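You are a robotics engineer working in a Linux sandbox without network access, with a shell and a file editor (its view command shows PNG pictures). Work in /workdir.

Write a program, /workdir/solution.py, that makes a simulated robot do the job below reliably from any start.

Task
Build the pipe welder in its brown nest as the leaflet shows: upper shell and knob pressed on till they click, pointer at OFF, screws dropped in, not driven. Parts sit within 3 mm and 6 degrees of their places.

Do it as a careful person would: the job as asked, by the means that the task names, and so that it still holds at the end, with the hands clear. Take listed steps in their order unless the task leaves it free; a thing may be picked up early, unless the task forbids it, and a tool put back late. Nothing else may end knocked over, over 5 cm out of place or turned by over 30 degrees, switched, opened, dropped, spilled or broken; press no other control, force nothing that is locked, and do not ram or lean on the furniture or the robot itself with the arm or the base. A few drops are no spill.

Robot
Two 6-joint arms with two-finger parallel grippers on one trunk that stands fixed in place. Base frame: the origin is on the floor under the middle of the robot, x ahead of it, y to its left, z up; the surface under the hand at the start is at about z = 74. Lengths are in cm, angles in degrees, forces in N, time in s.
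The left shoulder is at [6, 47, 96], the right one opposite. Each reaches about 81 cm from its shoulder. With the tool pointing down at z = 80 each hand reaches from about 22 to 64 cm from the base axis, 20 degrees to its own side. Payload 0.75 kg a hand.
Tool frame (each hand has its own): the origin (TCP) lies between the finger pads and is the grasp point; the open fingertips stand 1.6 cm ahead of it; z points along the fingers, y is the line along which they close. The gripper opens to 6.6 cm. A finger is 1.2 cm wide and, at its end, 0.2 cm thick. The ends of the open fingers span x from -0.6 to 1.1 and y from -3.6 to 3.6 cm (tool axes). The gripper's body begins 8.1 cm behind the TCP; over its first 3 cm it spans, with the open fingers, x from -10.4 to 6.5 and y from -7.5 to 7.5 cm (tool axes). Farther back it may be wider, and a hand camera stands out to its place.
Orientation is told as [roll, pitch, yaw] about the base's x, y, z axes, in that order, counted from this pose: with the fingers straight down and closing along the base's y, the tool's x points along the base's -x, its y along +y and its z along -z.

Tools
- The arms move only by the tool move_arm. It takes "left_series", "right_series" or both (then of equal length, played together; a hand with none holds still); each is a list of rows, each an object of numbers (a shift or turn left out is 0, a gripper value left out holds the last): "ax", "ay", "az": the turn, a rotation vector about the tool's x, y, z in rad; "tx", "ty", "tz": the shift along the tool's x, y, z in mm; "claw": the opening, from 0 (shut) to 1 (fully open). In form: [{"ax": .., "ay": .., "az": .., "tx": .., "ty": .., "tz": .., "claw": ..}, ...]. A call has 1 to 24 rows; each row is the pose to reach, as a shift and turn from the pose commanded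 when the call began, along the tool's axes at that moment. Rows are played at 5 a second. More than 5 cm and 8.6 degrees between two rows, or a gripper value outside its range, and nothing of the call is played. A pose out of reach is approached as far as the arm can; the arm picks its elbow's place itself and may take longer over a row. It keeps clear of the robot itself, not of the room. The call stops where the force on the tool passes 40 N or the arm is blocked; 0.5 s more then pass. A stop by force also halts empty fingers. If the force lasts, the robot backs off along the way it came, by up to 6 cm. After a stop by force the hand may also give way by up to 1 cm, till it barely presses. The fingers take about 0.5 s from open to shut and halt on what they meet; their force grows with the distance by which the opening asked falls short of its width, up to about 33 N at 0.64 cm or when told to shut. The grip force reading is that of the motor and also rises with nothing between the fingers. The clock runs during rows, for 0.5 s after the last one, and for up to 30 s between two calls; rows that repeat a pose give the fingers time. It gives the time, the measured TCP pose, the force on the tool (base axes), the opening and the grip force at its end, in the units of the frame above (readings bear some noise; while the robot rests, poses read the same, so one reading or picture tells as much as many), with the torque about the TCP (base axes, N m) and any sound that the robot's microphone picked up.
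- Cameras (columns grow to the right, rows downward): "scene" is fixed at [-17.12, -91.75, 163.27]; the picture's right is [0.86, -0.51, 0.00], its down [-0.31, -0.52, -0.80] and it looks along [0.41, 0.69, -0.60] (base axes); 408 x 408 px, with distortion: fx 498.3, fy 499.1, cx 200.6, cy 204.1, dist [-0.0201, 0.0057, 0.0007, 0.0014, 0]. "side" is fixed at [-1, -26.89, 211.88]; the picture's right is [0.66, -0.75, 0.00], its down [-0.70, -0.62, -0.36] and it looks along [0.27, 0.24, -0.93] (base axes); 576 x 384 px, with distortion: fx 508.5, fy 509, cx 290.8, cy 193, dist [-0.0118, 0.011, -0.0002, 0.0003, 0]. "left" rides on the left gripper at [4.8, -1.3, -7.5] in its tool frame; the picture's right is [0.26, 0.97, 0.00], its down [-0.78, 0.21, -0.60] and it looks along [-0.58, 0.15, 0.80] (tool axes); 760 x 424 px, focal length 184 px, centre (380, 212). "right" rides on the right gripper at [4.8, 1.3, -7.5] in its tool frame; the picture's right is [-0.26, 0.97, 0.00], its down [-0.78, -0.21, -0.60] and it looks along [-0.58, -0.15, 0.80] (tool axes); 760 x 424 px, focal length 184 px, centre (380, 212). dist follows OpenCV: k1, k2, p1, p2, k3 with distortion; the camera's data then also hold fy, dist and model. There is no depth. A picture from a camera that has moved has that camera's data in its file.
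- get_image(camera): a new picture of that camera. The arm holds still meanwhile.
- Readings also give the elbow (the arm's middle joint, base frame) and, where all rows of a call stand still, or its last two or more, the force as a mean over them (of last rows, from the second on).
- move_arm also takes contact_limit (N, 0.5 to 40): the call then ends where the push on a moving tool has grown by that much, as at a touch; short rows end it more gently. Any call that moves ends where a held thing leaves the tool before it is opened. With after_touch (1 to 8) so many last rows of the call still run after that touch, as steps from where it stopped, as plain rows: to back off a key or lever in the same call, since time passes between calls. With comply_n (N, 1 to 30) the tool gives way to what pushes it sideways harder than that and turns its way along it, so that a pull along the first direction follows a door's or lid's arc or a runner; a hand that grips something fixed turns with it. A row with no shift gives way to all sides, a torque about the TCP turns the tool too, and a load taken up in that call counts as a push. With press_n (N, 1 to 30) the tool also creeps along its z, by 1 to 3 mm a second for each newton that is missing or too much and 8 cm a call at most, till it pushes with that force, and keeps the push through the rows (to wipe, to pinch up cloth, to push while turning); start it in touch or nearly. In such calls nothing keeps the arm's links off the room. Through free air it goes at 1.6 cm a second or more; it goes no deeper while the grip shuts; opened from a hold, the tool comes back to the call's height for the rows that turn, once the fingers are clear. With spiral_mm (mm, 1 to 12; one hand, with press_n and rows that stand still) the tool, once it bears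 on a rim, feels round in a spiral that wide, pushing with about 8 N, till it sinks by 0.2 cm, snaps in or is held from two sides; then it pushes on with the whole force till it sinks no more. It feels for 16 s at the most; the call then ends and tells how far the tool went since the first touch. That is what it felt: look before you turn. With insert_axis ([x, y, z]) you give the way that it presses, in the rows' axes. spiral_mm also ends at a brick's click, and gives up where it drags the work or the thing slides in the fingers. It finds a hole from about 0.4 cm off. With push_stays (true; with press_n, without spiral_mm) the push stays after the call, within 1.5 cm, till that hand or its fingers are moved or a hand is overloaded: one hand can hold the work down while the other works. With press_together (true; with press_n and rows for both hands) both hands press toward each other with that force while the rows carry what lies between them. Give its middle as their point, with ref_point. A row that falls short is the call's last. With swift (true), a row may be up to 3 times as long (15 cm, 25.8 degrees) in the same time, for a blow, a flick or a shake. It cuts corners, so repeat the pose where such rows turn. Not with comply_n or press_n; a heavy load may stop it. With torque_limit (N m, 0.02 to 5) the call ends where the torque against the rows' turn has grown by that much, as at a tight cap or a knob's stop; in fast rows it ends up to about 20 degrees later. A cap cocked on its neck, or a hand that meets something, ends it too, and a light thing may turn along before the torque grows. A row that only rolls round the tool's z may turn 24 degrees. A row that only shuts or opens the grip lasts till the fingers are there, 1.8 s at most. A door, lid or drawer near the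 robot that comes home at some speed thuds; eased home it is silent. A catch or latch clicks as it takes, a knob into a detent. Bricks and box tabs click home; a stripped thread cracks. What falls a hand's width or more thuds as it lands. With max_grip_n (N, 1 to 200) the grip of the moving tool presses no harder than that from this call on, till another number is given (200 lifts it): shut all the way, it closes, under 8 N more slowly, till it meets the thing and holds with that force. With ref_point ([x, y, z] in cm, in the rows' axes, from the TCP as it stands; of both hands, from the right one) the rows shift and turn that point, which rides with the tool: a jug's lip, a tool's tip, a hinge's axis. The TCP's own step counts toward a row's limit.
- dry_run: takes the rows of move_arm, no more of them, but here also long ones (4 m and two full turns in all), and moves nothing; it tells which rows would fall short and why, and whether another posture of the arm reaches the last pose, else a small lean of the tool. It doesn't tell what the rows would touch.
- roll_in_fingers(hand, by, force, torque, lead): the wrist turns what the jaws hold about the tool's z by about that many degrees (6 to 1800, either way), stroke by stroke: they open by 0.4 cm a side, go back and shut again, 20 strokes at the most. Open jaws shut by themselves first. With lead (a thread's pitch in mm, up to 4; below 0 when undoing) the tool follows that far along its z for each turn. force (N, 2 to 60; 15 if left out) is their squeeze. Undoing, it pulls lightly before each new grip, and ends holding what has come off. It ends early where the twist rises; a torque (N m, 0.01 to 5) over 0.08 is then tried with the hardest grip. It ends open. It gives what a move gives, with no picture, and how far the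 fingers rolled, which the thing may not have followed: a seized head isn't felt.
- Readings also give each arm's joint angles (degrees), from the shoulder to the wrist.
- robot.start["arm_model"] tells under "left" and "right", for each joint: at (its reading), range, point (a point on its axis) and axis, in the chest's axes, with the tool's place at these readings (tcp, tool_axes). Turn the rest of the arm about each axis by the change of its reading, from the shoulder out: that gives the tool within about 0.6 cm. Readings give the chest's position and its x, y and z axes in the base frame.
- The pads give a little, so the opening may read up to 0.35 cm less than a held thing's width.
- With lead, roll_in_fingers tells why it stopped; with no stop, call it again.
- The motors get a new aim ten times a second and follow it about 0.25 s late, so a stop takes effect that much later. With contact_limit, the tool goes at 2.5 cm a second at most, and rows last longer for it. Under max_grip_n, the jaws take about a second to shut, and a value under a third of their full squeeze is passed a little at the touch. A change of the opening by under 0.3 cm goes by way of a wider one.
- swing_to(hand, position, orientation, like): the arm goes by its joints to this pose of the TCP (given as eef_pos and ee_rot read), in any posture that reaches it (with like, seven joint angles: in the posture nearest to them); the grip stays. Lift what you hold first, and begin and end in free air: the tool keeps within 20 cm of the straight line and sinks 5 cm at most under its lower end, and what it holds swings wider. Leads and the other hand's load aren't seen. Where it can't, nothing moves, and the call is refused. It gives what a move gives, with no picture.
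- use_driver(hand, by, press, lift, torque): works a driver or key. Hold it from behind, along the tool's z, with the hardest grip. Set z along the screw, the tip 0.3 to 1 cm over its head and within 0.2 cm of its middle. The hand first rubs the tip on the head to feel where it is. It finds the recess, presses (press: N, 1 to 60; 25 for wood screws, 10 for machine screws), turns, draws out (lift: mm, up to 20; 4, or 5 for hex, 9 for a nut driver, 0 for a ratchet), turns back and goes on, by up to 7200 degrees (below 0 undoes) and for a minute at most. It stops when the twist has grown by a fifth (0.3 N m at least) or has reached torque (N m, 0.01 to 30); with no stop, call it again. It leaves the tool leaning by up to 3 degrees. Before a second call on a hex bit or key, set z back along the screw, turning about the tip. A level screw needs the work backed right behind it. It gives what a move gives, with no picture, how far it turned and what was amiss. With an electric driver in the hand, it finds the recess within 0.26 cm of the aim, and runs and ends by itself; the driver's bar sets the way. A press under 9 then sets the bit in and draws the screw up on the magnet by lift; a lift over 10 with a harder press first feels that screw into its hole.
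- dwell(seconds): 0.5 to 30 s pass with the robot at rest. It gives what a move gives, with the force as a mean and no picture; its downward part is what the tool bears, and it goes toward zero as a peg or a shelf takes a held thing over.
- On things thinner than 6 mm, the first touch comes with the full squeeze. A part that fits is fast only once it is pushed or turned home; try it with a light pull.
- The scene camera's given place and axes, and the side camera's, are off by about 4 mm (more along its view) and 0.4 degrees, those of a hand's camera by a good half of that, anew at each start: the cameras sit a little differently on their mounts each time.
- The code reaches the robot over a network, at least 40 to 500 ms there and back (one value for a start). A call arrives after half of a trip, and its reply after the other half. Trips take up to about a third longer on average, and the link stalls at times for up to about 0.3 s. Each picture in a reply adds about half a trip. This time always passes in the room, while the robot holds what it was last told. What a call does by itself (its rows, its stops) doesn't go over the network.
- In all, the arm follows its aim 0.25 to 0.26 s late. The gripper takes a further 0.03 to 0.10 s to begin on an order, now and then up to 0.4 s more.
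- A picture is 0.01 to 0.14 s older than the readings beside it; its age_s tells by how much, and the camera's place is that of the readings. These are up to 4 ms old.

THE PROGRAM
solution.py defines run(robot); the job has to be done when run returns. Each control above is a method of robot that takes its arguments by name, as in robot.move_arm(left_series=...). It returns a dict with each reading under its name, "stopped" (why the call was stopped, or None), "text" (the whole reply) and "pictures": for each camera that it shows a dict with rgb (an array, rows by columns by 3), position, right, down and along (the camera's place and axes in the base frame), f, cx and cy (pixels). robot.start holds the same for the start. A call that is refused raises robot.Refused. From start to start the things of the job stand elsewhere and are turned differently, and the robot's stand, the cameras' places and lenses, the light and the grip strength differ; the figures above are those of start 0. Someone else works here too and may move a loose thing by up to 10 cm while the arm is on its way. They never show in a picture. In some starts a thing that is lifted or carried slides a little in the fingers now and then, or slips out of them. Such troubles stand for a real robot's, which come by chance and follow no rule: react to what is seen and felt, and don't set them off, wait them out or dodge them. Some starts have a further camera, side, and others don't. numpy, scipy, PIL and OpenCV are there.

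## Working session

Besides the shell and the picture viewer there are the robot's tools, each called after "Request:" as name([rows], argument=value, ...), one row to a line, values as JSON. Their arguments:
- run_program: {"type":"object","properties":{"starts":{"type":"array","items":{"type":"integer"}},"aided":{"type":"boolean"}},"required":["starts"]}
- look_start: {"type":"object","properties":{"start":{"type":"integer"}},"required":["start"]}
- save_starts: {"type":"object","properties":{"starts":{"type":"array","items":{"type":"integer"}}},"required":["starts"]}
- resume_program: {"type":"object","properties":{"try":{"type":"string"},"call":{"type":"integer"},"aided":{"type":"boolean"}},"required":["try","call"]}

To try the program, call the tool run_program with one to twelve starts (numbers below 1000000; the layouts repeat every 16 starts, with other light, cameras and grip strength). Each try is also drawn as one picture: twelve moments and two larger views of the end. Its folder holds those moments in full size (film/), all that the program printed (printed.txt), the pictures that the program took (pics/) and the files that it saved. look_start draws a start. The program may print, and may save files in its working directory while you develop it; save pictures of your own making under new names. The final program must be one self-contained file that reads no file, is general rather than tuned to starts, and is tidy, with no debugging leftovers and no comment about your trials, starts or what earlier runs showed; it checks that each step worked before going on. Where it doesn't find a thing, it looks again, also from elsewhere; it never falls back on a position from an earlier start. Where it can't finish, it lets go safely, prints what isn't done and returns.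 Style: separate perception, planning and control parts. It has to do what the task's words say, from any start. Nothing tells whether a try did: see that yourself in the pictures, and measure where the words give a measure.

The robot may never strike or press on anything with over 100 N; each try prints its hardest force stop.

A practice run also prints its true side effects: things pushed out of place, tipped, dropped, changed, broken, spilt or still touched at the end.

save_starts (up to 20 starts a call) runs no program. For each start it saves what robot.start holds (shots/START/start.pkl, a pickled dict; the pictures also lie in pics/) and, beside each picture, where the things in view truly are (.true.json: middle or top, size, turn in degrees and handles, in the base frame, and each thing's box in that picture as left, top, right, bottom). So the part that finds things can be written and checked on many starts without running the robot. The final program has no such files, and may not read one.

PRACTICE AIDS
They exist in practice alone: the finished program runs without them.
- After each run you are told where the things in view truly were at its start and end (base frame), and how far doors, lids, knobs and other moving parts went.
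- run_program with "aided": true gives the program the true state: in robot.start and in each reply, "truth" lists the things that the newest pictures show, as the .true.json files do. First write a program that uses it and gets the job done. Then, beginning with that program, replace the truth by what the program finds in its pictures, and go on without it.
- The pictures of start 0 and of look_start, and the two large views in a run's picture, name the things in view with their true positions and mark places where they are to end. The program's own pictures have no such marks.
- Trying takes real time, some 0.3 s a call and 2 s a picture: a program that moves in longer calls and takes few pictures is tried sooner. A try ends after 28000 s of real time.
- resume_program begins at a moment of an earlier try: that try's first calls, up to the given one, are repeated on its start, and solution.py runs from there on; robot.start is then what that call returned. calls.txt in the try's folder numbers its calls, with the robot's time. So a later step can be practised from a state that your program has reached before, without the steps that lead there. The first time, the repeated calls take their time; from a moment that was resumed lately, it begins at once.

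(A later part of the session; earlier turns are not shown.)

```bash
cd /workdir; cat src/c_vision.py src/f_eye.py
```

```text
# ======================================================================================
# Perception: pictures, and fitting shapes to them
# ======================================================================================


class View:
    """A picture and the pose of its camera (x to the right, y down, z along the view)."""

    def __init__(self, picture, camera=None):
        self.rgb = picture["rgb"]
        self.focal = np.array([picture["f"], picture.get("fy", picture["f"])], float)
        self.centre = np.array([picture["cx"], picture["cy"]], float) - PIXEL_ORIGIN
        axes = nearest_rotation(np.array([picture["right"], picture["down"], picture["along"]]).T)
        self.camera = pose(picture["position"], axes) if camera is None else camera
        self.size = np.array(self.rgb.shape[1::-1])
        self.hidden = np.zeros(self.rgb.shape[:2], np.uint8)
        self.gain = np.ones(3)
        self._smooth = None

    @property
    def eye(self):
        return self.camera[:3, 3]

    def local(self, points):
        return (np.asarray(points, float) - self.eye) @ self.camera[:3, :3]

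    def project(self, points):
        local = self.local(points)
        return local[..., :2] / np.maximum(local[..., 2:], 0.3) * self.focal + self.centre

    def pixels(self):
        return np.stack(np.meshgrid(*map(np.arange, self.size)), -1)

    def rays(self, pixels):
        """Directions through pixels, scaled to unit depth."""
        flat = (np.asarray(pixels, float) - self.centre) / self.focal
        return flat @ self.camera[:3, :2].T + self.camera[:3, 2]

    def mask(self, solid, margin):
        """The pixels that a solid takes up, and a margin of pixels round them."""
        mask = np.zeros_like(self.hidden)
        for face in np.clip(self.project(solid.faces), -4000, 4000):
            cv2.fillConvexPoly(mask, np.rint(face * 8).astype(np.int32), 1, cv2.LINE_8, 3)
        return cv2.dilate(mask, np.ones((2 * margin + 1, 2 * margin + 1), np.uint8))

    def cover(self, solid, margin):
        self.hidden = self.hidden | self.mask(solid, margin)

    def on_level(self, pixels, z):
        rays = self.rays(pixels)
        return self.eye + rays * ((z - self.eye[2]) / np.minimum(rays[..., 2], -1e-3))[..., None]

    def usable(self, pixels, margin=2):
        """Which pixels lie in the picture and aren't covered by the fingers."""
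        inside = ((pixels >= margin) & (pixels <= self.size - 1 - margin)).all(-1)
        whole = np.clip(np.rint(pixels), 0, self.size - 1).astype(int)
        return inside & (self.hidden[whole[..., 1], whole[..., 0]] == 0)

    def colours(self, pixels):
        if self._smooth is None:
            self._smooth = cv2.GaussianBlur(self.rgb.astype(np.float32), (0, 0), 0.6)
        flat = pixels.reshape(-1, 2).astype(np.float32)
        padded = np.zeros((-(-max(len(flat), 1) // 256) * 256, 2), np.float32)
        padded[:len(flat)] = flat
        found = cv2.remap(self._smooth, padded.reshape(-1, 256, 2), None, cv2.INTER_LINEAR,
                          borderMode=cv2.BORDER_REPLICATE)
        return found.reshape(-1, 3)[:len(flat)].reshape(pixels.shape[:-1] + (3,)) / self.gain


PIXEL_ORIGIN = 0.5


def cast(solid, eye, rays):
    """For each ray from the eye, the first face of a solid that it meets (or -1) and how far along."""
    corners = solid.faces - eye
    levels = np.einsum("fk,fk->f", corners[:, 0], solid.normals)
    front = np.flatnonzero(levels < -1e-9)
    faces, depths = np.full(len(rays), -1), np.full(len(rays), np.inf)
    if not len(front) or not len(rays):
        return faces, depths
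    corners = corners[front]
    walls = np.cross(np.roll(corners, -1, 1), corners).astype(np.float32)
    rays32 = rays.astype(np.float32)
    inside = rays32 @ walls[:, 0].T >= 0
    for side in (1, 2, 3):
        inside &= rays32 @ walls[:, side].T >= 0
    ray, face = np.nonzero(inside)
    face = front[face]
    depth = levels[face] / np.minimum(np.einsum("nk,nk->n", rays[ray], solid.normals[face]), -1e-9)
    order = np.argsort(-depth)
    faces[ray[order]], depths[ray[order]] = face[order], depth[order]
    return faces, depths


def shaded(solid, faces):
    """The colours of faces as lit from above."""
    return solid.colours[faces] * (0.55 + 0.45 * solid.normals[faces, 2:])


def sample_lines(view, lines, spacing):
    """Evenly spaced points on the lines in a picture: each one's line, its share of that, and its normal."""
    local = view.local(lines)
    low, high = -view.centre / view.focal, (view.size - view.centre) / view.focal
    margins = np.concatenate([local[..., :2] - low * local[..., 2:], high * local[..., 2:] - local[..., :2],
                              local[..., 2:] - 1.0], 2)
    crossings = margins[:, 0] / (margins[:, 0] - margins[:, 1] + 1e-12)
    shares = np.c_[np.where(margins[:, 0] < 0, crossings, 0).max(1), np.where(margins[:, 1] < 0, crossings, 1).min(1)]
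    seen = (shares[:, 1] > shares[:, 0]) & (margins.max(1) > 0).all(1)
    ends = lines[:, :1] + (lines[:, 1:] - lines[:, :1]) * np.clip(shares, 0, 1)[..., None]
    pixels, depths = view.project(ends), view.local(ends)[..., 2]
    spans = np.linalg.norm(pixels[:, 1] - pixels[:, 0], axis=1) * seen / spacing
    marks = np.r_[0, np.cumsum(spans)]
    stops = np.arange(0.5, marks[-1])
    line = np.searchsorted(marks, stops) - 1
    edge = 0.1 / (1 + spans[line])
    along = np.clip((stops - marks[line]) / spans[line], edge, 1 - edge)
    along = along * depths[line, 0] / (along * depths[line, 0] + (1 - along) * depths[line, 1])
    normals = unit(pixels[line, 1] - pixels[line, 0])[:, ::-1] * [1, -1]
    return line, shares[line, 0] + along * (shares[line, 1] - shares[line, 0]), normals


class Outline:
    """Points on the edges of a solid that show in a view, with the contrast expected across each."""

    def __init__(self, view, solid, place, others=None, spacing=3.0, rim_only=False):
        lines = apply(place, solid.lines)
        line, share, normals = sample_lines(view, lines, spacing)
        points = lines[line, 0] + (lines[line, 1] - lines[line, 0]) * share[:, None]
        pixels = view.project(points)
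        keep = view.usable(pixels)
        normals, points, pixels = normals[keep], points[keep], pixels[keep]

        world = solid.moved(place) if others is None else solid.moved(place) + others
        sides = pixels + np.array([-0.03, 0.03])[:, None, None] * normals
        faces, depths = (a.reshape(2, -1) for a in cast(world, view.eye, view.rays(sides.reshape(-1, 2))))
        depth = view.local(points)[:, 2]
        own = (faces >= 0) & (faces < len(solid.faces)) & (np.abs(depths - depth) < 0.06 + 0.002 * depth)
        depths = np.minimum(depths, 1e3)
        step = np.abs(depths[0] - depths[1]) > 0.12
        crease = np.einsum("nk,nk->n", *world.normals[faces]) < 0.8
        painted = np.abs(world.colours[faces[0]] - world.colours[faces[1]]).max(1) > 1
        keep = own.any(0) & (depths.min(0) > depth - 0.06 - 0.002 * depth) & (step | crease | painted)
        if rim_only:
            keep &= (faces < 0).any(0)
        shades = shaded(world, faces) * np.where(step & ~painted & (depths > depths[::-1]), 0.8, 1.0)[..., None]

        self.points = apply(inverse(place), points[keep])
        self.normals = normals[keep]
        self.shades = shades[:, keep]
        self.open = faces[:, keep] < 0

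    def __len__(self):
        return len(self.points)

    def slopes(self, view, place, offsets):
        """How strongly the picture changes as expected across each point, at offsets along its normal."""
        pixels = view.project(apply(place, self.points))
        along = self.normals[:, ::-1] * [1, -1]
        grid = pixels[:, None] + self.normals[:, None] * np.r_[offsets[0] - 0.5, offsets + 0.5][:, None]
        profile = sum(view.colours(grid + k * along[:, None]) for k in (-1, 0, 1)) / 3
        change = np.diff(profile, axis=1)
        contrast = self.shades[1] - self.shades[0]
        known = ~self.open.any(0) & (np.linalg.norm(contrast, axis=1) > 8)
        directed = np.einsum("nok,nk->no", change, unit(contrast))
        plain = np.linalg.norm(change, axis=2)
        slopes = np.where(known[:, None], np.maximum(directed, 0.3 * plain), plain)
        usable = view.usable(grid, 0)
        return pixels, slopes * (usable[:, 1:] & usable[:, :-1])

    def matches(self, view, place, reach):
        """Up to three edges in the picture near each point: their places along its normal, and strengths."""
        offsets = np.arange(-reach - 1.0, reach + 1.5)
        pixels, slopes = self.slopes(view, place, offsets)
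        before, middle, after = slopes[:, :-2], slopes[:, 1:-1], slopes[:, 2:]
        peaks = np.where((middle >= before) & (middle > after) & (before > 0) & (after > 0), middle, 0)
        finer = offsets[1:-1] + 0.5 * (after - before) / np.maximum(2 * middle - before - after, 1e-6)
        best = np.argsort(-peaks, axis=1)[:, :3]
        strengths = np.take_along_axis(peaks, best, 1)
        places = np.clip(np.take_along_axis(finer, best, 1), -reach - 1, reach + 1)
        return np.einsum("nk,nk->n", pixels, self.normals)[:, None] + places, strengths


def pick_matches(levels, places, strengths, tolerance):
    """For each point, the miss to its likeliest edge and the weight that this deserves."""
    misses = places - levels[:, None]
    worth = strengths ** 2 / (strengths ** 2 + WEAK_EDGE ** 2)
    worth = worth * np.sqrt(strengths / np.maximum(strengths.max(1, keepdims=True), 1e-6))
    weights = worth / (1 + (misses / tolerance) ** 2) ** 2
    best = weights.argmax(1)[:, None]
    return np.take_along_axis(misses, best, 1)[:, 0], np.take_along_axis(weights, best, 1)[:, 0]


WEAK_EDGE = 7.0
EDGE_NOISE = 2.5


def level_gradients(view, points, normals, pivot):
    """How the pixels of points move along their normals when their body is nudged about a pivot."""
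    local = view.local(points)
    scaled = normals * view.focal / local[:, 2:]
    by_shift = np.c_[scaled, -np.einsum("nk,nk->n", scaled, local[:, :2] / local[:, 2:])] @ view.camera[:3, :3].T
    return np.c_[by_shift, np.cross(points - pivot, by_shift)]


def belief(shift, turning, axes=None):
    """The information matrix of a pose known to within a shift and a turn (one value or three each)."""
    spreads = np.r_[np.broadcast_to(shift, 3), np.radians(np.broadcast_to(turning, 3))]
    frame = np.kron(np.eye(2), np.eye(3) if axes is None else axes[:3, :3])
    return frame @ np.diag(spreads ** -2.0) @ frame.T


def carried(information, lever):
    """The information about a nudge, restated for a pivot that lies a lever away from the old one."""
    carry = np.eye(6)
    carry[:3, 3:] = np.cross(np.eye(3), lever)
    return carry.T @ information @ carry


class Fit:
    """A solid's pose as fitted to some views. support is the share of its edges that the pictures bear out."""

    def __init__(self, views, solid, start, prior, others=None, reaches=(5, 3, 2), spacing=3.0, expected=None,
                 rim_only=False):
        expected = start if expected is None else expected
        self.place, self.information, self.support, self.count = start, prior, 0.0, 0
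        for number, reach in enumerate(reaches):
            if number == 0 or reaches[number - 1] > 3:
                self.outlines = [(view, Outline(view, solid, self.place, others, spacing, rim_only)) for view in views]
            seen = [(view, outline) + outline.matches(view, self.place, reach)
                    for view, outline in self.outlines if len(outline) > 5]
            if not seen:
                return
            for tolerance in np.geomspace(reach, max(0.8, reach / 3), 5):
                misses, weights, gradients = map(np.concatenate, zip(*[self._pulls(*item, tolerance) for item in seen]))
                weighted = gradients.T * weights / EDGE_NOISE ** 2
                self.information = weighted @ gradients + prior
                pull = weighted @ misses + prior @ difference(self.place, expected)
                self.place = nudged(self.place, np.linalg.solve(self.information, pull))
        self.weights, self.support, self.count = weights, float(weights.mean()), len(weights)

    def _pulls(self, view, outline, places, strengths, tolerance):
        points = apply(self.place, outline.points)
        levels = np.einsum("nk,nk->n", view.project(points), outline.normals)
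        return pick_matches(levels, places, strengths, tolerance) + (
            level_gradients(view, points, outline.normals, self.place[:3, 3]),)


def slide(view, solid, place, reach, others=None, spacing=4.0):
    """Shifts a pose across the view, by up to reach pixels, to where its edges match the picture best."""
    outline = Outline(view, solid, place, others, spacing)
    if len(outline) < 6:
        return place, 0.0
    span = int(reach * 1.42) + 2
    _, slopes = outline.slopes(view, place, np.arange(-span, span + 0.5))
    worth = slopes ** 2 / (slopes ** 2 + (2 * WEAK_EDGE) ** 2)
    worth = cv2.blur(cv2.dilate(worth.astype(np.float32), np.ones((1, 3))), (3, 1))
    steps = np.arange(-reach, reach + 0.5, 1.5)
    shifts = np.stack(np.meshgrid(steps, steps), -1).reshape(-1, 2)
    columns = np.rint(outline.normals @ shifts.T).astype(int) + span
    scores = np.take_along_axis(worth, columns, 1).mean(0)
    middle = apply(place, outline.points).mean(0)
    pixel = view.project(middle)
    old, new = unit(view.rays(np.array([pixel, pixel + shifts[scores.argmax()]])))
    return shifted(place, (new - old) * length(middle - view.eye)), float(scores.max())


class HandCamera:
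    """A hand's camera: it finds its own place on the hand from the fingers, and the hand's from landmarks."""

    RAIL_ROW = 362

    def __init__(self, picture, read_pose, calibration):
        self.calibration = calibration
        self.told_mount = inverse(read_pose) @ View(picture).camera
        self.mount = self.told_mount
        self.mount_belief = belief([0.25, 0.25, 0.5], 0.15, self.mount)
        self.mount_views = 0

    def learn_mount(self, picture, gap):
        """Corrects the camera's place on the hand by the outline of the fingers."""
        view = View(picture, pose(rotation=self.mount[:3, :3]))
        view.hidden[335:] = 1
        shape = fingers(gap).at(*-self.mount[:3, 3])
        start, reaches = (pose(), (3, 2)) if self.mount_views else (self._dark_match(view, shape), (7, 5, 3, 2))
        fit = Fit([view], shape, start, self.mount_belief, None, reaches, 4.0, pose(), rim_only=True)
        if fit.support > 0.4:
            self.mount = inverse(fit.place @ pose(-self.mount[:3, 3])) @ view.camera
            self.mount_belief = fit.information
            self.mount_views += 1
        return fit.support

    def _dark_match(self, view, shape):
        """The shift of the fingers at which their outline best parts dark from bright."""
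        outline = Outline(view, shape, pose(), None, 6.0, rim_only=True)
        outward = outline.normals * np.where(outline.open[1], 4, -4)[:, None]
        across, along = np.arange(-0.9, 1.0, 0.15), np.arange(-1.8, 1.9, 0.2)
        shifts = np.array(list(itertools.product(across, across, along))) @ self.mount[:3, :3].T
        pixels = view.project(outline.points + shifts[:, None])
        inside, outside = (view.colours(pixels + sign * outward).mean(2) for sign in (-1, 1))
        return pose(shifts[(np.clip((outside - inside) / 40, -1, 1) * (inside < 80)).mean(1).argmax()])

    def view(self, picture, gap):
        """A view that stands where the calibration expects it, with the fingers masked."""
        joints = self.calibration.chain.solve(View(picture).camera @ inverse(self.told_mount))
        tool = self.calibration.tool(joints)
        view = View(picture, tool @ self.mount)
        view.joints, view.tool = joints, tool
        view.hidden[self.RAIL_ROW:] = 1
        view.cover(fingers(gap).moved(tool), 2)
        return view

    def locate(self, view, landmarks, place, ground):
        """Moves a view to where the landmarks show it to be, and lets the calibration learn from that."""
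        doubt = self.calibration.doubt(view.joints)
        prior = carried(np.linalg.inv(doubt), place[:3, 3] - view.tool[:3, 3])
        blur = view.focal[0] * (np.sqrt(np.trace(doubt[3:, 3:])) + np.sqrt(np.trace(doubt[:3, :3])) / 18)
        starts, reaches, spacing = [place], (3, 2), 4.0
        if blur > 3:
            reaches, spacing = (8, 5, 3, 2), 5.0
        if blur > 8:
            rolls = [view.tool @ turn("z", angle) @ inverse(view.tool) for angle in (-8, -4, 0, 4, 8)]
            starts, reaches = [slide(view, landmarks, roll @ place, 34, ground, 6.0)[0] for roll in rolls], (14,) + reaches
        fit = max((Fit([view], landmarks, start, prior, ground, reaches, spacing, place) for start in starts),
                  key=lambda found: found.support)
        if fit.support > 0.4 and fit.count > (250 if blur > 8 else 60):
            correction = place @ inverse(fit.place)
            view.tool, view.camera = correction @ view.tool, correction @ view.camera
            self.calibration.learn(view.joints, view.tool,
                                   carried(fit.information - prior, view.tool[:3, 3] - place[:3, 3]))
        return fit
```

```bash
cd /workdir; cat dev/lib.py dev/sol_full.py; cat dev/summ.py dev/lg.py dev/rd.py; df -h /workdir | tail -1; ls runs | head -50; du -sh runs
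```

```text
"""exec all src modules into one namespace"""
import os
os.environ.setdefault('OPENBLAS_NUM_THREADS','1')
import re,glob,pickle,sys,time,json
for _f in sorted(glob.glob(os.environ.get('SRC','/workdir/src')+'/*.py')): exec(compile(open(_f).read(),_f,'exec'),globals())
np.set_printoptions(precision=3,suppress=True,linewidth=200)
def tile(ims,w):
    ims=list(ims)
    while len(ims)%w: ims.append(ims[0]*0)
    return np.vstack([np.hstack(ims[i:i+w]) for i in range(0,len(ims),w)])
def label(im,t,y=16): return cv2.putText(np.ascontiguousarray(im),str(t),(4,y),0,.5,(255,0,255),1,cv2.LINE_AA)
def save(im,f='a'): cv2.imwrite(f'/workdir/v/{f}.png',np.ascontiguousarray(im[...,::-1]))
def Kmat(v): return np.array([[v.focal[0],0,v.centre[0]],[0,v.focal[1],v.centre[1]],[0,0,1]])
def ortho(v,frame,x0,x1,y0,y1,z,S,grid=True):
    """plane z of frame; image right = +x, up = +y"""
    o=apply(frame,[x0,y1,z]); H=Kmat(v)@v.camera[:3,:3].T@np.c_[frame[:3,0]/S,-frame[:3,1]/S,o-v.eye]
    im=cv2.warpPerspective(v.rgb,H,(int((x1-x0)*S),int((y1-y0)*S)),flags=cv2.INTER_CUBIC|cv2.WARP_INVERSE_MAP)
    return gridded(im,x0,x1,y0,y1,S) if grid else im
def gridded(im,x0,x1,y0,y1,S):
    im=np.ascontiguousarray(im)
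    for x in range(int(np.ceil(x0)),int(x1)+1):
        cv2.putText(im,str(x),(int((x-x0)*S)-5,12),0,.4,(255,0,255),1)
        for y in range(int(np.ceil(y0)),int(y1)+1): cv2.drawMarker(im,(int(round((x-x0)*S)),int(round((y1-y)*S))),(0,0,255),0,5)
    for y in range(int(np.ceil(y0)),int(y1)+1): cv2.putText(im,str(y),(0,int((y1-y)*S)+4),0,.4,(255,0,255),1)
    return im
def crop(v,c,half,n,pts=(),gamma=1.0):
    """virtual camera aimed at c; pts = list of (world points, colour)"""
    a=np.asarray(c)-v.eye; D=length(a); a=a/D; r=unit(-v.camera[:3,0]+a*(a@v.camera[:3,0])); d=np.cross(a,r); f=n/2*D/half
    K=np.array([[f,0,n/2],[0,f,n/2],[0,0,1]]); B=np.c_[r,d,a]
    im=cv2.warpPerspective(v.rgb,Kmat(v)@v.camera[:3,:3].T@B@np.linalg.inv(K),(n,n),flags=cv2.INTER_CUBIC|cv2.WARP_INVERSE_MAP)
    if gamma!=1: im=(255*(im/255.)**gamma).astype(np.uint8)
    for P,col in pts:
        if not len(P): continue
        u=(np.asarray(P)-v.eye)@B@K.T; u=u[:,:2]/u[:,2:]
        for x,y in u:
            if 0<=x<n and 0<=y<n: cv2.circle(im,(int(x*16),int(y*16)),12,col,-1,cv2.LINE_AA,4)
    return im
def edgepts(v,solid,place,others=None,spacing=1.5): return apply(place,Outline(v,solid,place,others,spacing).points)
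def overlay(v,items,s=2):
    im=cv2.resize(v.rgb,None,fx=s,fy=s,interpolation=cv2.INTER_CUBIC)
    for P,col in items:
        if len(P):
            for x,y in (v.project(P)+.5)*s-.5:
                if abs(x)<5000 and abs(y)<5000: cv2.circle(im,(int(x*16),int(y*16)),10,col,-1,cv2.LINE_AA,4)
    return im[::-1,::-1].copy()
def truth(s):
    T={}
    for f in glob.glob(f'/workdir/shots/{s%16}/pics/*.true.json'):
        for t in json.load(open(f))['things']: T[t['name']]=t
    return T
def goff(s): return np.array(truth(s)['mica shield']['centre'])-[58.4,-33,76]
def startof(s): return pickle.load(open(f'/workdir/shots/{s}/start.pkl','rb'))
def rot_rpy(rpy): return Rotation.from_euler('xyz',rpy,degrees=True).as_matrix()@np.diag([-1.,1,-1])
def tool_of(r,h): return pose(r[h+'_eef_pos'],rot_rpy(r[h+'_ee_rot']))
def data012(s): return pickle.load(open(f'/workdir/runs/012_start{s}/data.pkl','rb'))
def zoom(im,x0,x1,y0,y1,S,gamma=1.,step=10):
    """raw pixel crop with tick labels"""
    c=cv2.resize(im[y0:y1,x0:x1],None,fx=S,fy=S,interpolation=cv2.INTER_CUBIC)
    c=np.ascontiguousarray((255*(c/255.)**gamma).astype(np.uint8))
    for x in range(-(-x0//step)*step,x1,step):
        cv2.putText(c,str(x),(int((x-x0+.5)*S)-10,10),0,.35,(255,0,255),1)
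        for y in range(-(-y0//step)*step,y1,step): cv2.circle(c,(int((x-x0+.5)*S),int((y-y0+.5)*S)),1,(255,0,255),-1)
    for y in range(-(-y0//step)*step,y1,step): cv2.putText(c,str(y),(0,int((y-y0+.5)*S)+4),0,.35,(255,0,255),1)
    return c
def mask_fingers(v,cam,gap,grow=3):
    t=View({'rgb':v.rgb,'f':v.focal[0],'cx':380,'cy':212,'right':[1,0,0],'down':[0,1,0],'along':[0,0,1],'position':[0,0,0]},cam)
    m=np.zeros(v.rgb.shape[:2],np.uint8)
    for q in t.project(fingers(gap).faces): cv2.fillConvexPoly(m,np.rint(q*8).astype(np.int32),1,8,3)
    m[362:]=1; v.hidden=cv2.dilate(m,np.ones((2*grow+1,2*grow+1),np.uint8))
def handeye(shots,h):
    """shots = [(pic,reading)] -> nominal, corrected camera-in-tool"""
    from fitter import Group,bundle
    cam=[inverse(tool_of(r,h))@View(p).camera for p,r in shots]
    c=pose(np.median([k[:3,3] for k in cam],0),nearest_rotation(sum(k[:3,:3] for k in cam))); items=[]
    for p,r in shots:
        gap=round(r[h+'_finger_gap'],2)
        if gap<.5: continue
        v=View(p,shifted(c,-c[:3,3])); v.hidden[335:]=1; items.append((v,gap))
    g=Group(pose(),belief([.2,.2,.45],.15,c),items)
    bundle(lambda P,a:fingers(a).at(*-c[:3,3]),{},[],[g],(25,18,12,8,4,2),6.,rim=True,verbose=False)
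    return c,inverse(g.place@pose(-c[:3,3]))@shifted(c,-c[:3,3])
def station_pose(s): return flat_pose(*(goff(s)+[44.2,2,74]),-90)
def views(s,name=None):
    T,res=pickle.load(open(f'/tmp/views{s}.pkl','rb')); return [v for n,h,v in res if name is None or n.startswith(name)]
def showfit(v,fit,s=1):
    p=apply(fit.place,fit.outline.points); return label(overlay(v,[(p[fit.weights<.4],(255,0,0)),(p[fit.weights>=.4],(0,0,255))],s),'%.2f %d'%(fit.support,fit.count))
def best_views(V,c,n,maxd=30,elev=(0,90)):
    L=[]
    for v in V:
        d=np.asarray(c)-v.eye; e=np.degrees(np.arcsin(-unit(d)[2]))
        if v.local(c)[2]>2 and v.usable(v.project(c)+np.array([[0,0],[12,0],[-12,0],[0,12],[0,-12]])).all() and length(d)<maxd and elev[0]<=e<=elev[1]: L.append((length(d)*unit(v.local(c))[2],v))
    L.sort(key=lambda x:x[0]); return [v for _,v in L[:n]]
def scan_truth(s):
    T=pickle.load(open(f'/tmp/views{s}.pkl','rb'))[0]; return T if isinstance(T,dict) else {t['name']:t for t in T}
def part_pose(s,name):
    t=truth(s)[name]; return flat_pose(t['centre'][0],t['centre'][1],t['foot_top_z'][0],t['yaw'])
def median_ortho(V,F,x0,x1,y0,y1,z,S,minel=40):
    acc=0;W=0
    xs,ys=np.meshgrid(x0+np.arange(int((x1-x0)*S))/S,y1-np.arange(int((y1-y0)*S))/S); P=apply(F,np.stack([xs,ys,0*xs+z],-1))
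    for v in V:
        px=v.project(P); d=P-v.eye; D=np.linalg.norm(d,axis=-1); el=-d[...,2]/D
        w=(v.usable(px)&(v.local(P)[...,2]>1))*(el**2/D*10)**8
        im=cv2.remap(v.rgb,px.astype(np.float32),None,cv2.INTER_CUBIC).astype(float); acc=acc+im*w[...,None]; W=W+w
    return gridded((acc/np.maximum(W,1e-30)[...,None]).clip(0,255).astype(np.uint8),x0,x1,y0,y1,S)
def true_place(t,name):
    """pose from a truth entry (tilt direction unknown -> flat)"""
    k=KINDS[name]; p=flat_pose(*t['centre'],t['yaw'])
    return p@pose([0,0,-t['size'][2]/2])
def true_scene(s):
    sc=Scene(station_pose(s)); T=truth(s)
    for n in KINDS:
        if n in T and KINDS[n].home is None: sc.places[n]=true_place(T[n],n)
    if 'leaflet' in T: t=T['leaflet']; sc.leaflet=flat_pose(*t['centre'][:2],74,t['yaw'])@pose([0,-9.65,0])
    return sc
class FakeRobot:
    def __init__(s,k): s.start=startof(k)
LOG={'f':None,'n':0,'robot':None,'pics':True}
def _fmt(a):
    if isinstance(a,np.ndarray):
        if a.shape==(6,): return '[%s|%s]'%(' '.join('%.1f'%(10*x) for x in a[:3]),' '.join('%.1f'%np.degrees(x) for x in a[3:]))
        return '['+' '.join('%.2f'%x for x in a.ravel())+']'
    return '%.2f'%a if isinstance(a,float) else str(a)
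def state(L): return "(%.1f %.1f %.1f F%.0f)" % (*(10 * about_z(np.pi / 2) @ (-L.miss() - L.kind.entry * UP)), L.arm.force[2])
class _P(pickle.Pickler):
    def persistent_id(s,o): return 'robot' if isinstance(o,(Spy,Replay)) else None
class _U(pickle.Unpickler):
    def persistent_load(s,p): return s.robot
def load_snapshot(f,robot):
    u=_U(open(f,'rb')); u.robot=robot; return u.load()
def note(*a,view=None,fit=None,screw=None,snapshot=None):
    if LOG['f'] is None: LOG['f']=open('log.txt','w')
    tag=''; im=None
    if snapshot is not None and LOG.get('record'):
        os.makedirs('snaps',exist_ok=True); _P(open('snaps/%04d.pkl'%LOG.get('calls',0),'wb')).dump(snapshot)
    if fit is not None and fit.count and LOG['pics']: im=fitpics(fit)[-1]
    if screw is not None and LOG['pics']:
        S=screw; im=crop(S.views[-1],apply(S.place,[0,0,1.1]),2.0,360,[([apply(S.place,S.HEAD)+S.head@S.axes,S.place[:3,3]+S.end@S.axes],(255,0,0))],.8)
    if im is not None:
        LOG['n']+=1; tag='#%d'%LOG['n']; os.makedirs('fits',exist_ok=True); cv2.imwrite('fits/%03d.jpg'%LOG['n'],label(im,tag+' '+' '.join(map(_fmt,a[:3])))[...,::-1])
    print('%d c%d'%(LOG.get('clock',0),LOG.get('calls',0)),*map(_fmt,a),tag,file=LOG['f'],flush=True)
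class Spy:
    """robot wrapper that keeps the clock and the truth, and records the replies"""
    def __init__(s,r): s.r=r; s.start=r.start; s.Refused=r.Refused; s.truth={}; s.all=[]; s.rec=open('replies.pkl','wb'); pickle.dump(('start',{},dict(r.start)),s.rec); LOG['record']=True
    def __getattr__(s,k):
        f=getattr(s.r,k)
        def g(*a,**kw):
            try: o=f(*a,**kw)
            except s.Refused as e:
                note('REFUSED',k,str(e)[:200]); pickle.dump((k,kw,None),s.rec); raise
            pickle.dump((k,kw,dict(o)),s.rec); s.rec.flush(); digest(s,o)
            return o
        return g
def digest(s,o):
    LOG['calls']=LOG.get('calls',0)+1; LOG['clock']=o.get('clock',LOG.get('clock',0))
    if o.get('truth'):
        t=o['truth']; s.all=t['things'] if isinstance(t,dict) else t; s.truth={x['name']:x for x in s.all}
    if o.get('stopped'): note('STOPPED',o['stopped'][:110])
    if o.get('heard'): note('SOUND',o['heard'])
def replies(run):
    f=open('/workdir/runs/%s/replies.pkl'%run,'rb')
    while True:
        try: yield pickle.load(f)
        except (EOFError,pickle.UnpicklingError): return
class Replay:
    """plays a run's recorded replies from a call on"""
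    class Refused(Exception): pass
    def __init__(s,run,call=0):
        s.it=replies(run); s.start=next(s.it)[2]; s.truth={}; s.all=[]; n=0
        while n<call: n+=next(s.it)[2] is not None
        LOG['calls']=call
    def __getattr__(s,k):
        if k.startswith('_'): raise AttributeError(k)
        def g(*a,**kw):
            kk,_,o=next(s.it)
            if kk!=k: raise SystemExit('replay diverged at %d: %s for %s'%(LOG['calls'],k,kk))
            if o is None: raise s.Refused()
            digest(s,o); return o
        return g
def restore(run,call):
    R=Replay(run,call); w,name=load_snapshot('/workdir/runs/%s/snaps/%04d.pkl'%(run,call),R); return R,w,name
def said(arm): return ' / '.join(l for l in arm.reply['text'].split('\n') if not l.startswith(('left_','right_','clock','chest','left joints','right joints')))
def dev_robot(robot):
    s=int(re.findall(r'start(\d+)',os.getcwd())[-1]); R=LOG['robot']=Spy(robot); dev_fill(R,s); return s,R
def dev_truth(R,sc,n,s):
    M=sc.station@inverse(station_pose(s)); seat=inverse(M)@sc.seat(n)
    t=R.truth.get(n) or (min((x for x in R.all if x['name']=='shell screw'),key=lambda x:length(x['centre']-apply(seat,KINDS[n].middle)),default=None) if n[:5]=='screw' else None)
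    if t: note('TRUTH',n,apply(inverse(seat),t['centre'])-KINDS[n].middle,'yaw',round(wrap(t['yaw']-yaw_of(seat),360/KINDS[n].turns)),'tilt',t['tilt'])
def dev_fill(R,s):
    """a resumed run's start lacks pictures and arm model"""
    R.start=st=dict(R.start); st['pictures']=dict(st.get('pictures') or {})
    for h in ('left','right'):
        if h not in st['pictures']: st['pictures'][h]=R.get_image(camera=h)['pictures'][h]
    for k in ('arm_model','chest position'):
        if k not in st: st[k]=startof(s%16)[k]

def fitpics(fit,n=360,dots=True):
    o=[];k=0
    for v,ol in fit.outlines:
        if len(ol)<6: continue
        p=apply(fit.place,ol.points); w=fit.weights[k:k+len(ol)]; k+=len(ol); c=(p.min(0)+p.max(0))/2
        o.append(crop(v,c,max(2.2,length(p.max(0)-p.min(0))*.6),n,[(p[w<.4],(255,0,0)),(p[w>=.4],(0,255,255))] if dots else [],.8))
    return o
def loadviews(f):
    o=[]
    for d in pickle.load(open(f,'rb')): v=View.__new__(View); v.__dict__=d; o.append(v)
    return o
def survey_of(s):
    """views, estimated station, map from true base frame to the program's"""
    st=pickle.load(open('/tmp/st%d.pkl'%s,'rb')); return loadviews('/tmp/sv%d.pkl'%s),st,st@inverse(station_pose(s))
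import sys; sys.path.insert(0,'/workdir/dev')
import lib, traceback
from lib import *
lib.ATTEMPTS=6
class Late(BaseException): pass
def run(robot):
    s,R=dev_robot(robot); k=Lookout(R); k.prepare(); w=Worker(k); bad=[]
    inner=lib.note
    def timed(*a,**kw):
        inner(*a,**kw)
        if a[0]=='ATTEMPT' and LOG['clock']>2100: raise Late()
    lib.note=timed
    for n in KINDS:
        try: ok=w.install(n)
        except Late: bad.append('late '+n); break
        except Exception:
            note('CRASH',traceback.format_exc()); ok=False; w.upset=True
        dev_truth(R,k.scene,n,s); note('STEP',n,ok,'cpu',time.process_time())
        if not ok:
            bad.append(n)
            if n.endswith('shell') or len(bad)>2: break
    w.withdraw(); print('bad',bad)
import sys,re,glob
for d in sorted(glob.glob('/workdir/runs/%s_start*'%sys.argv[1]),key=lambda d:int(d.split('start')[-1])):
    o=[];cur='';t0=None
    for l in open(d+'/log.txt'):
        w=l.split()
        if len(w)<3: continue
        if w[2]=='ATTEMPT' and t0 is None: t0=int(w[0]); o.append('prep%d'%t0)
        if w[2]=='PLAN': cur+='P' if 'True' in l else 'D'
        if w[2]=='TRY': cur+='i' if ' IN ' in l else '.'
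        if w[2]=='MISHAP': cur+='M'
        if w[2]=='CRASH': cur+='CRASH'
        if w[2]=='STOPPED': cur+='S'
        if w[2]=='SOUND': cur+='<%s>'%w[3]
        if w[2]=='STEP':
            o.append('%s:%s%s(%d)'%(w[3][:3] if w[3]!='screw' else 's',cur,'' if 'True' in l else '!!',int(w[0])-t0)); cur=''; t0=int(w[0]); cpu=w[-1]
    print(d.split('start')[-1],*o,'cpu',cpu)
import sys,re
# lg.py run_start part [maxlines] [skip]
run,part=sys.argv[1:3]; mx=int(sys.argv[3]) if len(sys.argv)>3 else 60; skip=int(sys.argv[4]) if len(sys.argv)>4 else 0; on=False; n=0
for l in open('/workdir/runs/%s/log.txt'%run.replace('_','_start')):
    w=l.split()
    if len(w)>3 and w[2]=='ATTEMPT' and ' '.join(w[3:]).startswith(part): on=True
    if on and not (len(w)>2 and w[2]=='look' and float(w[4])>.45):
        n+=1
        if skip<n<=mx+skip: print(l.rstrip()[:210])
    if on and len(w)>2 and w[2]=='STEP': break
from lib import *
# rd.py run c0 c1 names... : readings + truth
run=sys.argv[1].replace('_','_start'); s=int(run.split('start')[1]); St=inverse(station_pose(s)); n=-1; h='right'
for k,kw,o in replies(run):
    if o is None: continue
    n+=1
    if n>int(sys.argv[3]): break
    if n<int(sys.argv[2]): continue
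    if k=='move_arm': h='left' if 'left_series' in kw else 'right'; rows=kw[h+'_series']; d='%dr claw=%s'%(len(rows),'%.2f'%(6.6*rows[-1]['claw']) if 'claw' in rows[-1] else '-')
    else: d=k
    t=o.get('truth') or []; t=t['things'] if isinstance(t,dict) else t
    print(n,d,*([apply(St,apply(tool_of(o,h),TIP)).round(2),'gap',o[h+'_finger_gap'],o[h+'_grip_force'],'F',o[h+'_contact_force']] if h+'_finger_gap' in o else []),*['%s %s y%d t%d'%(x['name'][:4],apply(St,x['centre']).round(2),wrap(x['yaw']+90),x['tilt']) for x in t if x['name'].startswith(tuple(sys.argv[4:]))])
/dev/vda        252G   14G   68G  17% /
002_start0
003_start6
004_start9
005_start9
006_start0
007_start0
007_start1
007_start2
008_start0
008_start2
009_start2
010_start3
010_start4
011_start4
011_start9
012_start0
012_start1
012_start10
012_start12
012_start13
012_start4
012_start6
012_start8
013_start0
013_start1
013_start3
014_start1
014_start8
015_start4
015_start8
016_start4
016_start8
017_start4
017_start8
018_start14
018_start4
018_start8
018_start9
019_start8
020_start8
021_start0
021_start1
021_start2
021_start3
021_start4
021_start5
021_start6
021_start7
022_start10
022_start11
7.4G	runs
```

```bash
cd /workdir; python dev/summ.py 025; python dev/summ.py 024; cat src/e_kinematics.py | sed -n 60,132p
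```

```text
18 prep80 low:Pi(78) red:Pi(37) gre:Pi(36) lam:Pi(51) mic:P..........MDMDMDDD!!(336) dia:Pi(58) sha:Pi(47) ter:PMDDDDD!!(249) blu:P.....i(106) roc:Pii.ii(110) mai:P..........MPi(217) hea:Pi(50) upp:Pi<snap>(100) poi:PMPi<snap>(74) s:P..i(58) s:P.i(44) s:Pi(38) s:PSMSMPi(57) s:P..i(48) cpu 134.53
21 prep98 low:DPi(135) red:Pi(36) gre:Pi(39) lam:P.i(70) mic:P.i(59) dia:Pi(60) sha:Pi(53) ter:P.i(74) blu:P..i(97) roc:Pi(56) mai:PSMSMP..i(152) hea:P.iPSMP..MP.MPMPM!!(370) upp:P.....MP....MP....MP....MP...MP...M!!(734) cpu 150.47
22 prep97 low:Pi(82) red:Pi(45) gre:Pi(38) lam:PSMSMPSMPSMP.i(161) mic:P...i(82) dia:Pi(67) sha:Pi(59) ter:P.i(66) blu:Pi..i(92) roc:Pi.i!!(198) mai:Pi(64) hea:PiPMPMPi(204) upp:PMPiPiPiPiPi!!(270) cpu 137.20
23 prep79 low:Pi(78) red:Pi(34) gre:Pi(32) lam:PMPSMPSMSMPi(153) mic:P...i(66) dia:P.i(63) sha:Pi(49) ter:Pi(55) blu:P.i(68) roc:P....i.....MPi(222) mai:P.i(55) hea:P.iPi(112) upp:Pi<snap>(49) poi:PSMDDPi<snap>(156) s:Pi(39) s:P.i(36) s:P.i(41) s:P.i(48) s:Pi(32) cpu 134.93
25 prep84 low:DPi(119) red:Pi(34) gre:Pi(30) lam:!!(214) mic:P.....i(100) dia:!!(50) sha:!!(73) cpu 185.01
27 prep85 low:DPi(128) red:Pi(33) gre:Pi(27) lam:Pi(53) mic:P...i(75) dia:Pi(57) sha:Pi(47) ter:Pi(51) blu:P.i(70) roc:Pi(60) mai:Pi(57) hea:Pi(52) upp:PiiPiPi<snap>(169) poi:Pi<snap>(41) s:Pi(38) s:P....i(78) s:PSM!!(89) s:P....i(73) s:Pi(37) cpu 114.99
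30 prep80 low:Pi(78) red:Pi(33) gre:Pi(31) lam:P.i(64) mic:Pi(33) dia:Pi(50) sha:Pi(42) ter:Pi(51) blu:Pi(52) roc:Pi(56) mai:Pi(51) hea:PiiPiP.iP.iPi(274) upp:PMPi<snap>(60) poi:Pi<snap>(46) s:P.iSM<thud>!!(115) s:Pi(44) s:P.iSM!!(114) s:P..i(51) s:Pii(50) cpu 117.88
31 prep85 low:Pi(84) red:Pi(43) gre:Pi!!(115) lam:PSMSMPi(103) mic:P...i(89) dia:P.i(73) sha:Pi(53) ter:P..........MPiPi(292) blu:Pi(48) roc:P.i(62) mai:PSMSMPi(86) hea:PiP.MP.iPi(233) upp:PiPi<snap>(104) poi:Pi<snap>(45) s:P.i(58) s:P.i(44) s:P.....i(93) s:P.i(46) s:P.i(49) cpu 137.28
16 prep84 low:PiMPSMPMPi(194) red:Pi(43) gre:PiMDDDMDDPiMPMD!!(440) lam:Pi(59) mic:P....i(88) dia:Pi(51) sha:Pi(47) ter:P..ii..MPi(174) blu:Pi(52) roc:Pi(55) mai:Pi(53) hea:P...i(104) upp:Pii<snap>(65) poi:PMPi<snap>(85) s:Pi(42) s:P.i(44) s:Pi(32) s:P.....i(102) s:P.i(46) cpu 238.91
17 prep87 low:PiiMPi(151) red:Pii(47) gre:Pii(41) lam:Pi(57) mic:P...i(76) dia:DP.i.i(120) sha:Pi(42) ter:P....i(96) blu:DDPi(128) roc:Pii(68) mai:P..i(79) hea:Pi(50) upp:Piiiiii<snap>(113) poi:Pi<snap>(42) s:P..i(65) s:PSM!!(86) s:P.i(52) s:Pi(38) s:Pi(36) cpu 117.23
19 prep96 low:Pi(78) red:Pii(61) gre:PiMDMDMDMDMDMDMDMDM!!(372) lam:Pi(64) mic:P...i(83) dia:Pi(59) sha:PMDPi(157) ter:!!(95) blu:Pi(62) roc:PMPi(110) mai:!!(93) cpu 200.48
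20 prep78 low:DPi(119) red:Pi(26) gre:PMDMDMDMDMDMDMDMDM!!(205) lam:Pi(49) mic:P.ii(56) dia:P.ii(59) sha:Pi(39) ter:P......iiiiSM!!(215) blu:PiMP..i.ii(176) roc:DD!!(196) cpu 176.54
24 prep80 low:DPi(116) red:Pi(31) gre:PMPiMDMDDMD!!(327) lam:Pi(80) mic:Pi(33) dia:Pi(42) sha:PiiiiiiiiiiiiMPiiiiiiii(255) ter:P............MDDMDDMDMDSMDMDSM!!(484) blu:P....MP............MP............MP............MP....i.i.....MP.SMPiiMPi(995) roc:Pi(157) mai:Pi(42) hea:P......MP..i(237) upp:Pii!!(166) cpu 305.38
26 prep81 low:Piii(112) red:Pi(34) gre:PMDMDDDMDDDMD!!(377) lam:Pi(60) mic:Pi(40) dia:Pi(42) sha:DPi(86) ter:P.i(62) blu:DP..i(103) roc:DP.ii.MDMP.i(241) mai:Pi..i(83) hea:P......MP......MP......MP......MP......MP......MP.i(807) upp:P.i<snap>(77) poi:Pi<snap>(38) s:Pi(40) s:Pi(33) s:P..i.i.ii(114) s:P.....i(84) s:Pi(31) cpu 229.78
28 prep78 low:DPii(128) red:Pi.i(55) gre:Pii(43) lam:Pi(46) mic:P..i(55) dia:Pi(44) sha:Piii(68) ter:P..i...MP.iSM!!(248) blu:P.i(72) roc:Pi(46) mai:DDPi(130) hea:P......MP......MP......MP......MP......MP......MP.....i(926) upp:Piii.iiMPiiiiiiMPiiiiiiMPiiiiiiMPiiiiiiMPiiiiiiMPiiiiiiMPiiiiiiMPiiiiiiM!!(949) poi:Pi!!(162) cpu 198.72
29 prep87 low:Pi(77) red:P.i(56) gre:PMDMDMDMDMDMDMDMDM!!(379) lam:P.i(75) mic:P............MP..i(259) dia:Pi(59) sha:DPi(106) ter:P.MPiMP...iSMMDP.i(341) blu:DDP.i(147) roc:P....i(104) mai:Pi(57) hea:PMP...i.i(172) upp:PiMP.iMP.iiiiiMPiiP.i..i.MP...i.iMP.iii.iMP.ii.i.MP..iiiiM!!(1099) poi:Pi!!(169) cpu 247.77
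        cosine = (wrist @ wrist - self.upper ** 2 - self.fore ** 2) / (2 * self.upper * self.fore)
        bend = np.arccos(np.clip(cosine, -1, 1))
        waist = np.arctan2(wrist[1], wrist[0])
        upper = np.arctan2(length(wrist[:2]), wrist[2]) - np.arctan2(
            self.fore * np.sin(bend), self.upper + self.fore * np.cos(bend))
        rest = (about_z(waist) @ about_y(upper + bend)).T @ tool[:3, :3]
        return np.degrees([waist, upper - self.crook, bend + self.crook, np.arctan2(rest[1, 2], rest[0, 2]),
                           np.arccos(np.clip(rest[2, 2], -1, 1)), np.arctan2(rest[2, 1], -rest[2, 0])])

    def reaches(self, tool, spare=0.8):
        """Whether a pose lies well inside the arm's range."""
        joints = self.solve(tool)
        inside = (joints > self.limits[:, 0] + self.MARGINS).all() and (joints < self.limits[:, 1] - self.MARGINS).all()
        return bool(inside and self.stretch(tool) > spare and joints[4] > 15 and abs(joints[3]) < 100)

    def bearing(self, point):
        return float(np.degrees(np.arctan2(point[1] - self.shoulder[1], point[0] - self.shoulder[0])))


class Calibration:
    """Where a hand truly is for a reading of its motors, as learned from its pictures.

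    The unknowns are six joint offsets, a shift and two tilts of the shoulder, and a shift of the fingers.
    """

    SPREAD = np.array([2.0, 0.4, 0.5, 2.5, 2.0, 3.5, 1.5, 1.5, 0.3, 0.1, 0.1, 0.06, 0.06, 0.08])
    SCATTER = np.linalg.inv(belief(0.03, 0.04))

    def __init__(self, chain):
        self.chain = chain
        self.forget()

    def forget(self):
        self.state, self.covariance = np.zeros(len(self.SPREAD)), np.diag(self.SPREAD ** 2)
        self.sightings = []

    def base(self):
        tilt = spin(np.radians(np.r_[self.state[9:11], 0]))
        return pose(self.chain.shoulder + self.state[6:9], tilt) @ pose(-self.chain.shoulder)

    def tool(self, joints):
        return self.base() @ self.chain.forward(joints + self.state[:6]) @ pose(self.state[11:])

    def joints(self, tool):
        return self.chain.solve(inverse(self.base()) @ tool @ pose(-self.state[11:])) - self.state[:6]

    def effects(self, joints):
        """The tool's pose, and how each unknown nudges it."""
        tool = self.tool(joints)
        tilts = np.radians(np.c_[np.cross(np.eye(3)[:2], tool[:3, 3] - self.chain.shoulder), np.eye(3)[:2]]).T
        return tool, np.hstack([self.chain.jacobian(joints + self.state[:6]), np.eye(6)[:, :3], tilts,
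                                np.eye(6)[:, :3] @ tool[:3, :3]])

    def doubt(self, joints):
        """The covariance of the tool's pose."""
        effects = self.effects(joints)[1]
        return effects @ self.covariance @ effects.T + self.SCATTER

    def learn(self, joints, tool, information):
        """Takes in a pose that a picture showed, and solves anew; sightings that disagree count less."""
        weight = np.linalg.inv(np.linalg.inv(information + 1e-6 * np.eye(6)) + self.SCATTER)
        self.sightings = self.sightings[:20] + self.sightings[20:][-19:] + [(joints, tool, weight)]
        for attempt in range(3 if len(self.sightings) < 6 else 1):
            total = np.diag(self.SPREAD ** -2.0)
            pull = -total @ self.state
            for joints, seen, weight in self.sightings:
                expected, effects = self.effects(joints)
                miss = difference(expected, seen)
                trust = 1 if len(self.sightings) < 6 and attempt == 0 else 1 / (1 + miss @ weight @ miss / 40)
                total = total + trust * effects.T @ weight @ effects
                pull = pull + trust * effects.T @ weight @ miss
            self.covariance = np.linalg.inv(total)
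            self.state = self.state + self.covariance @ pull
```

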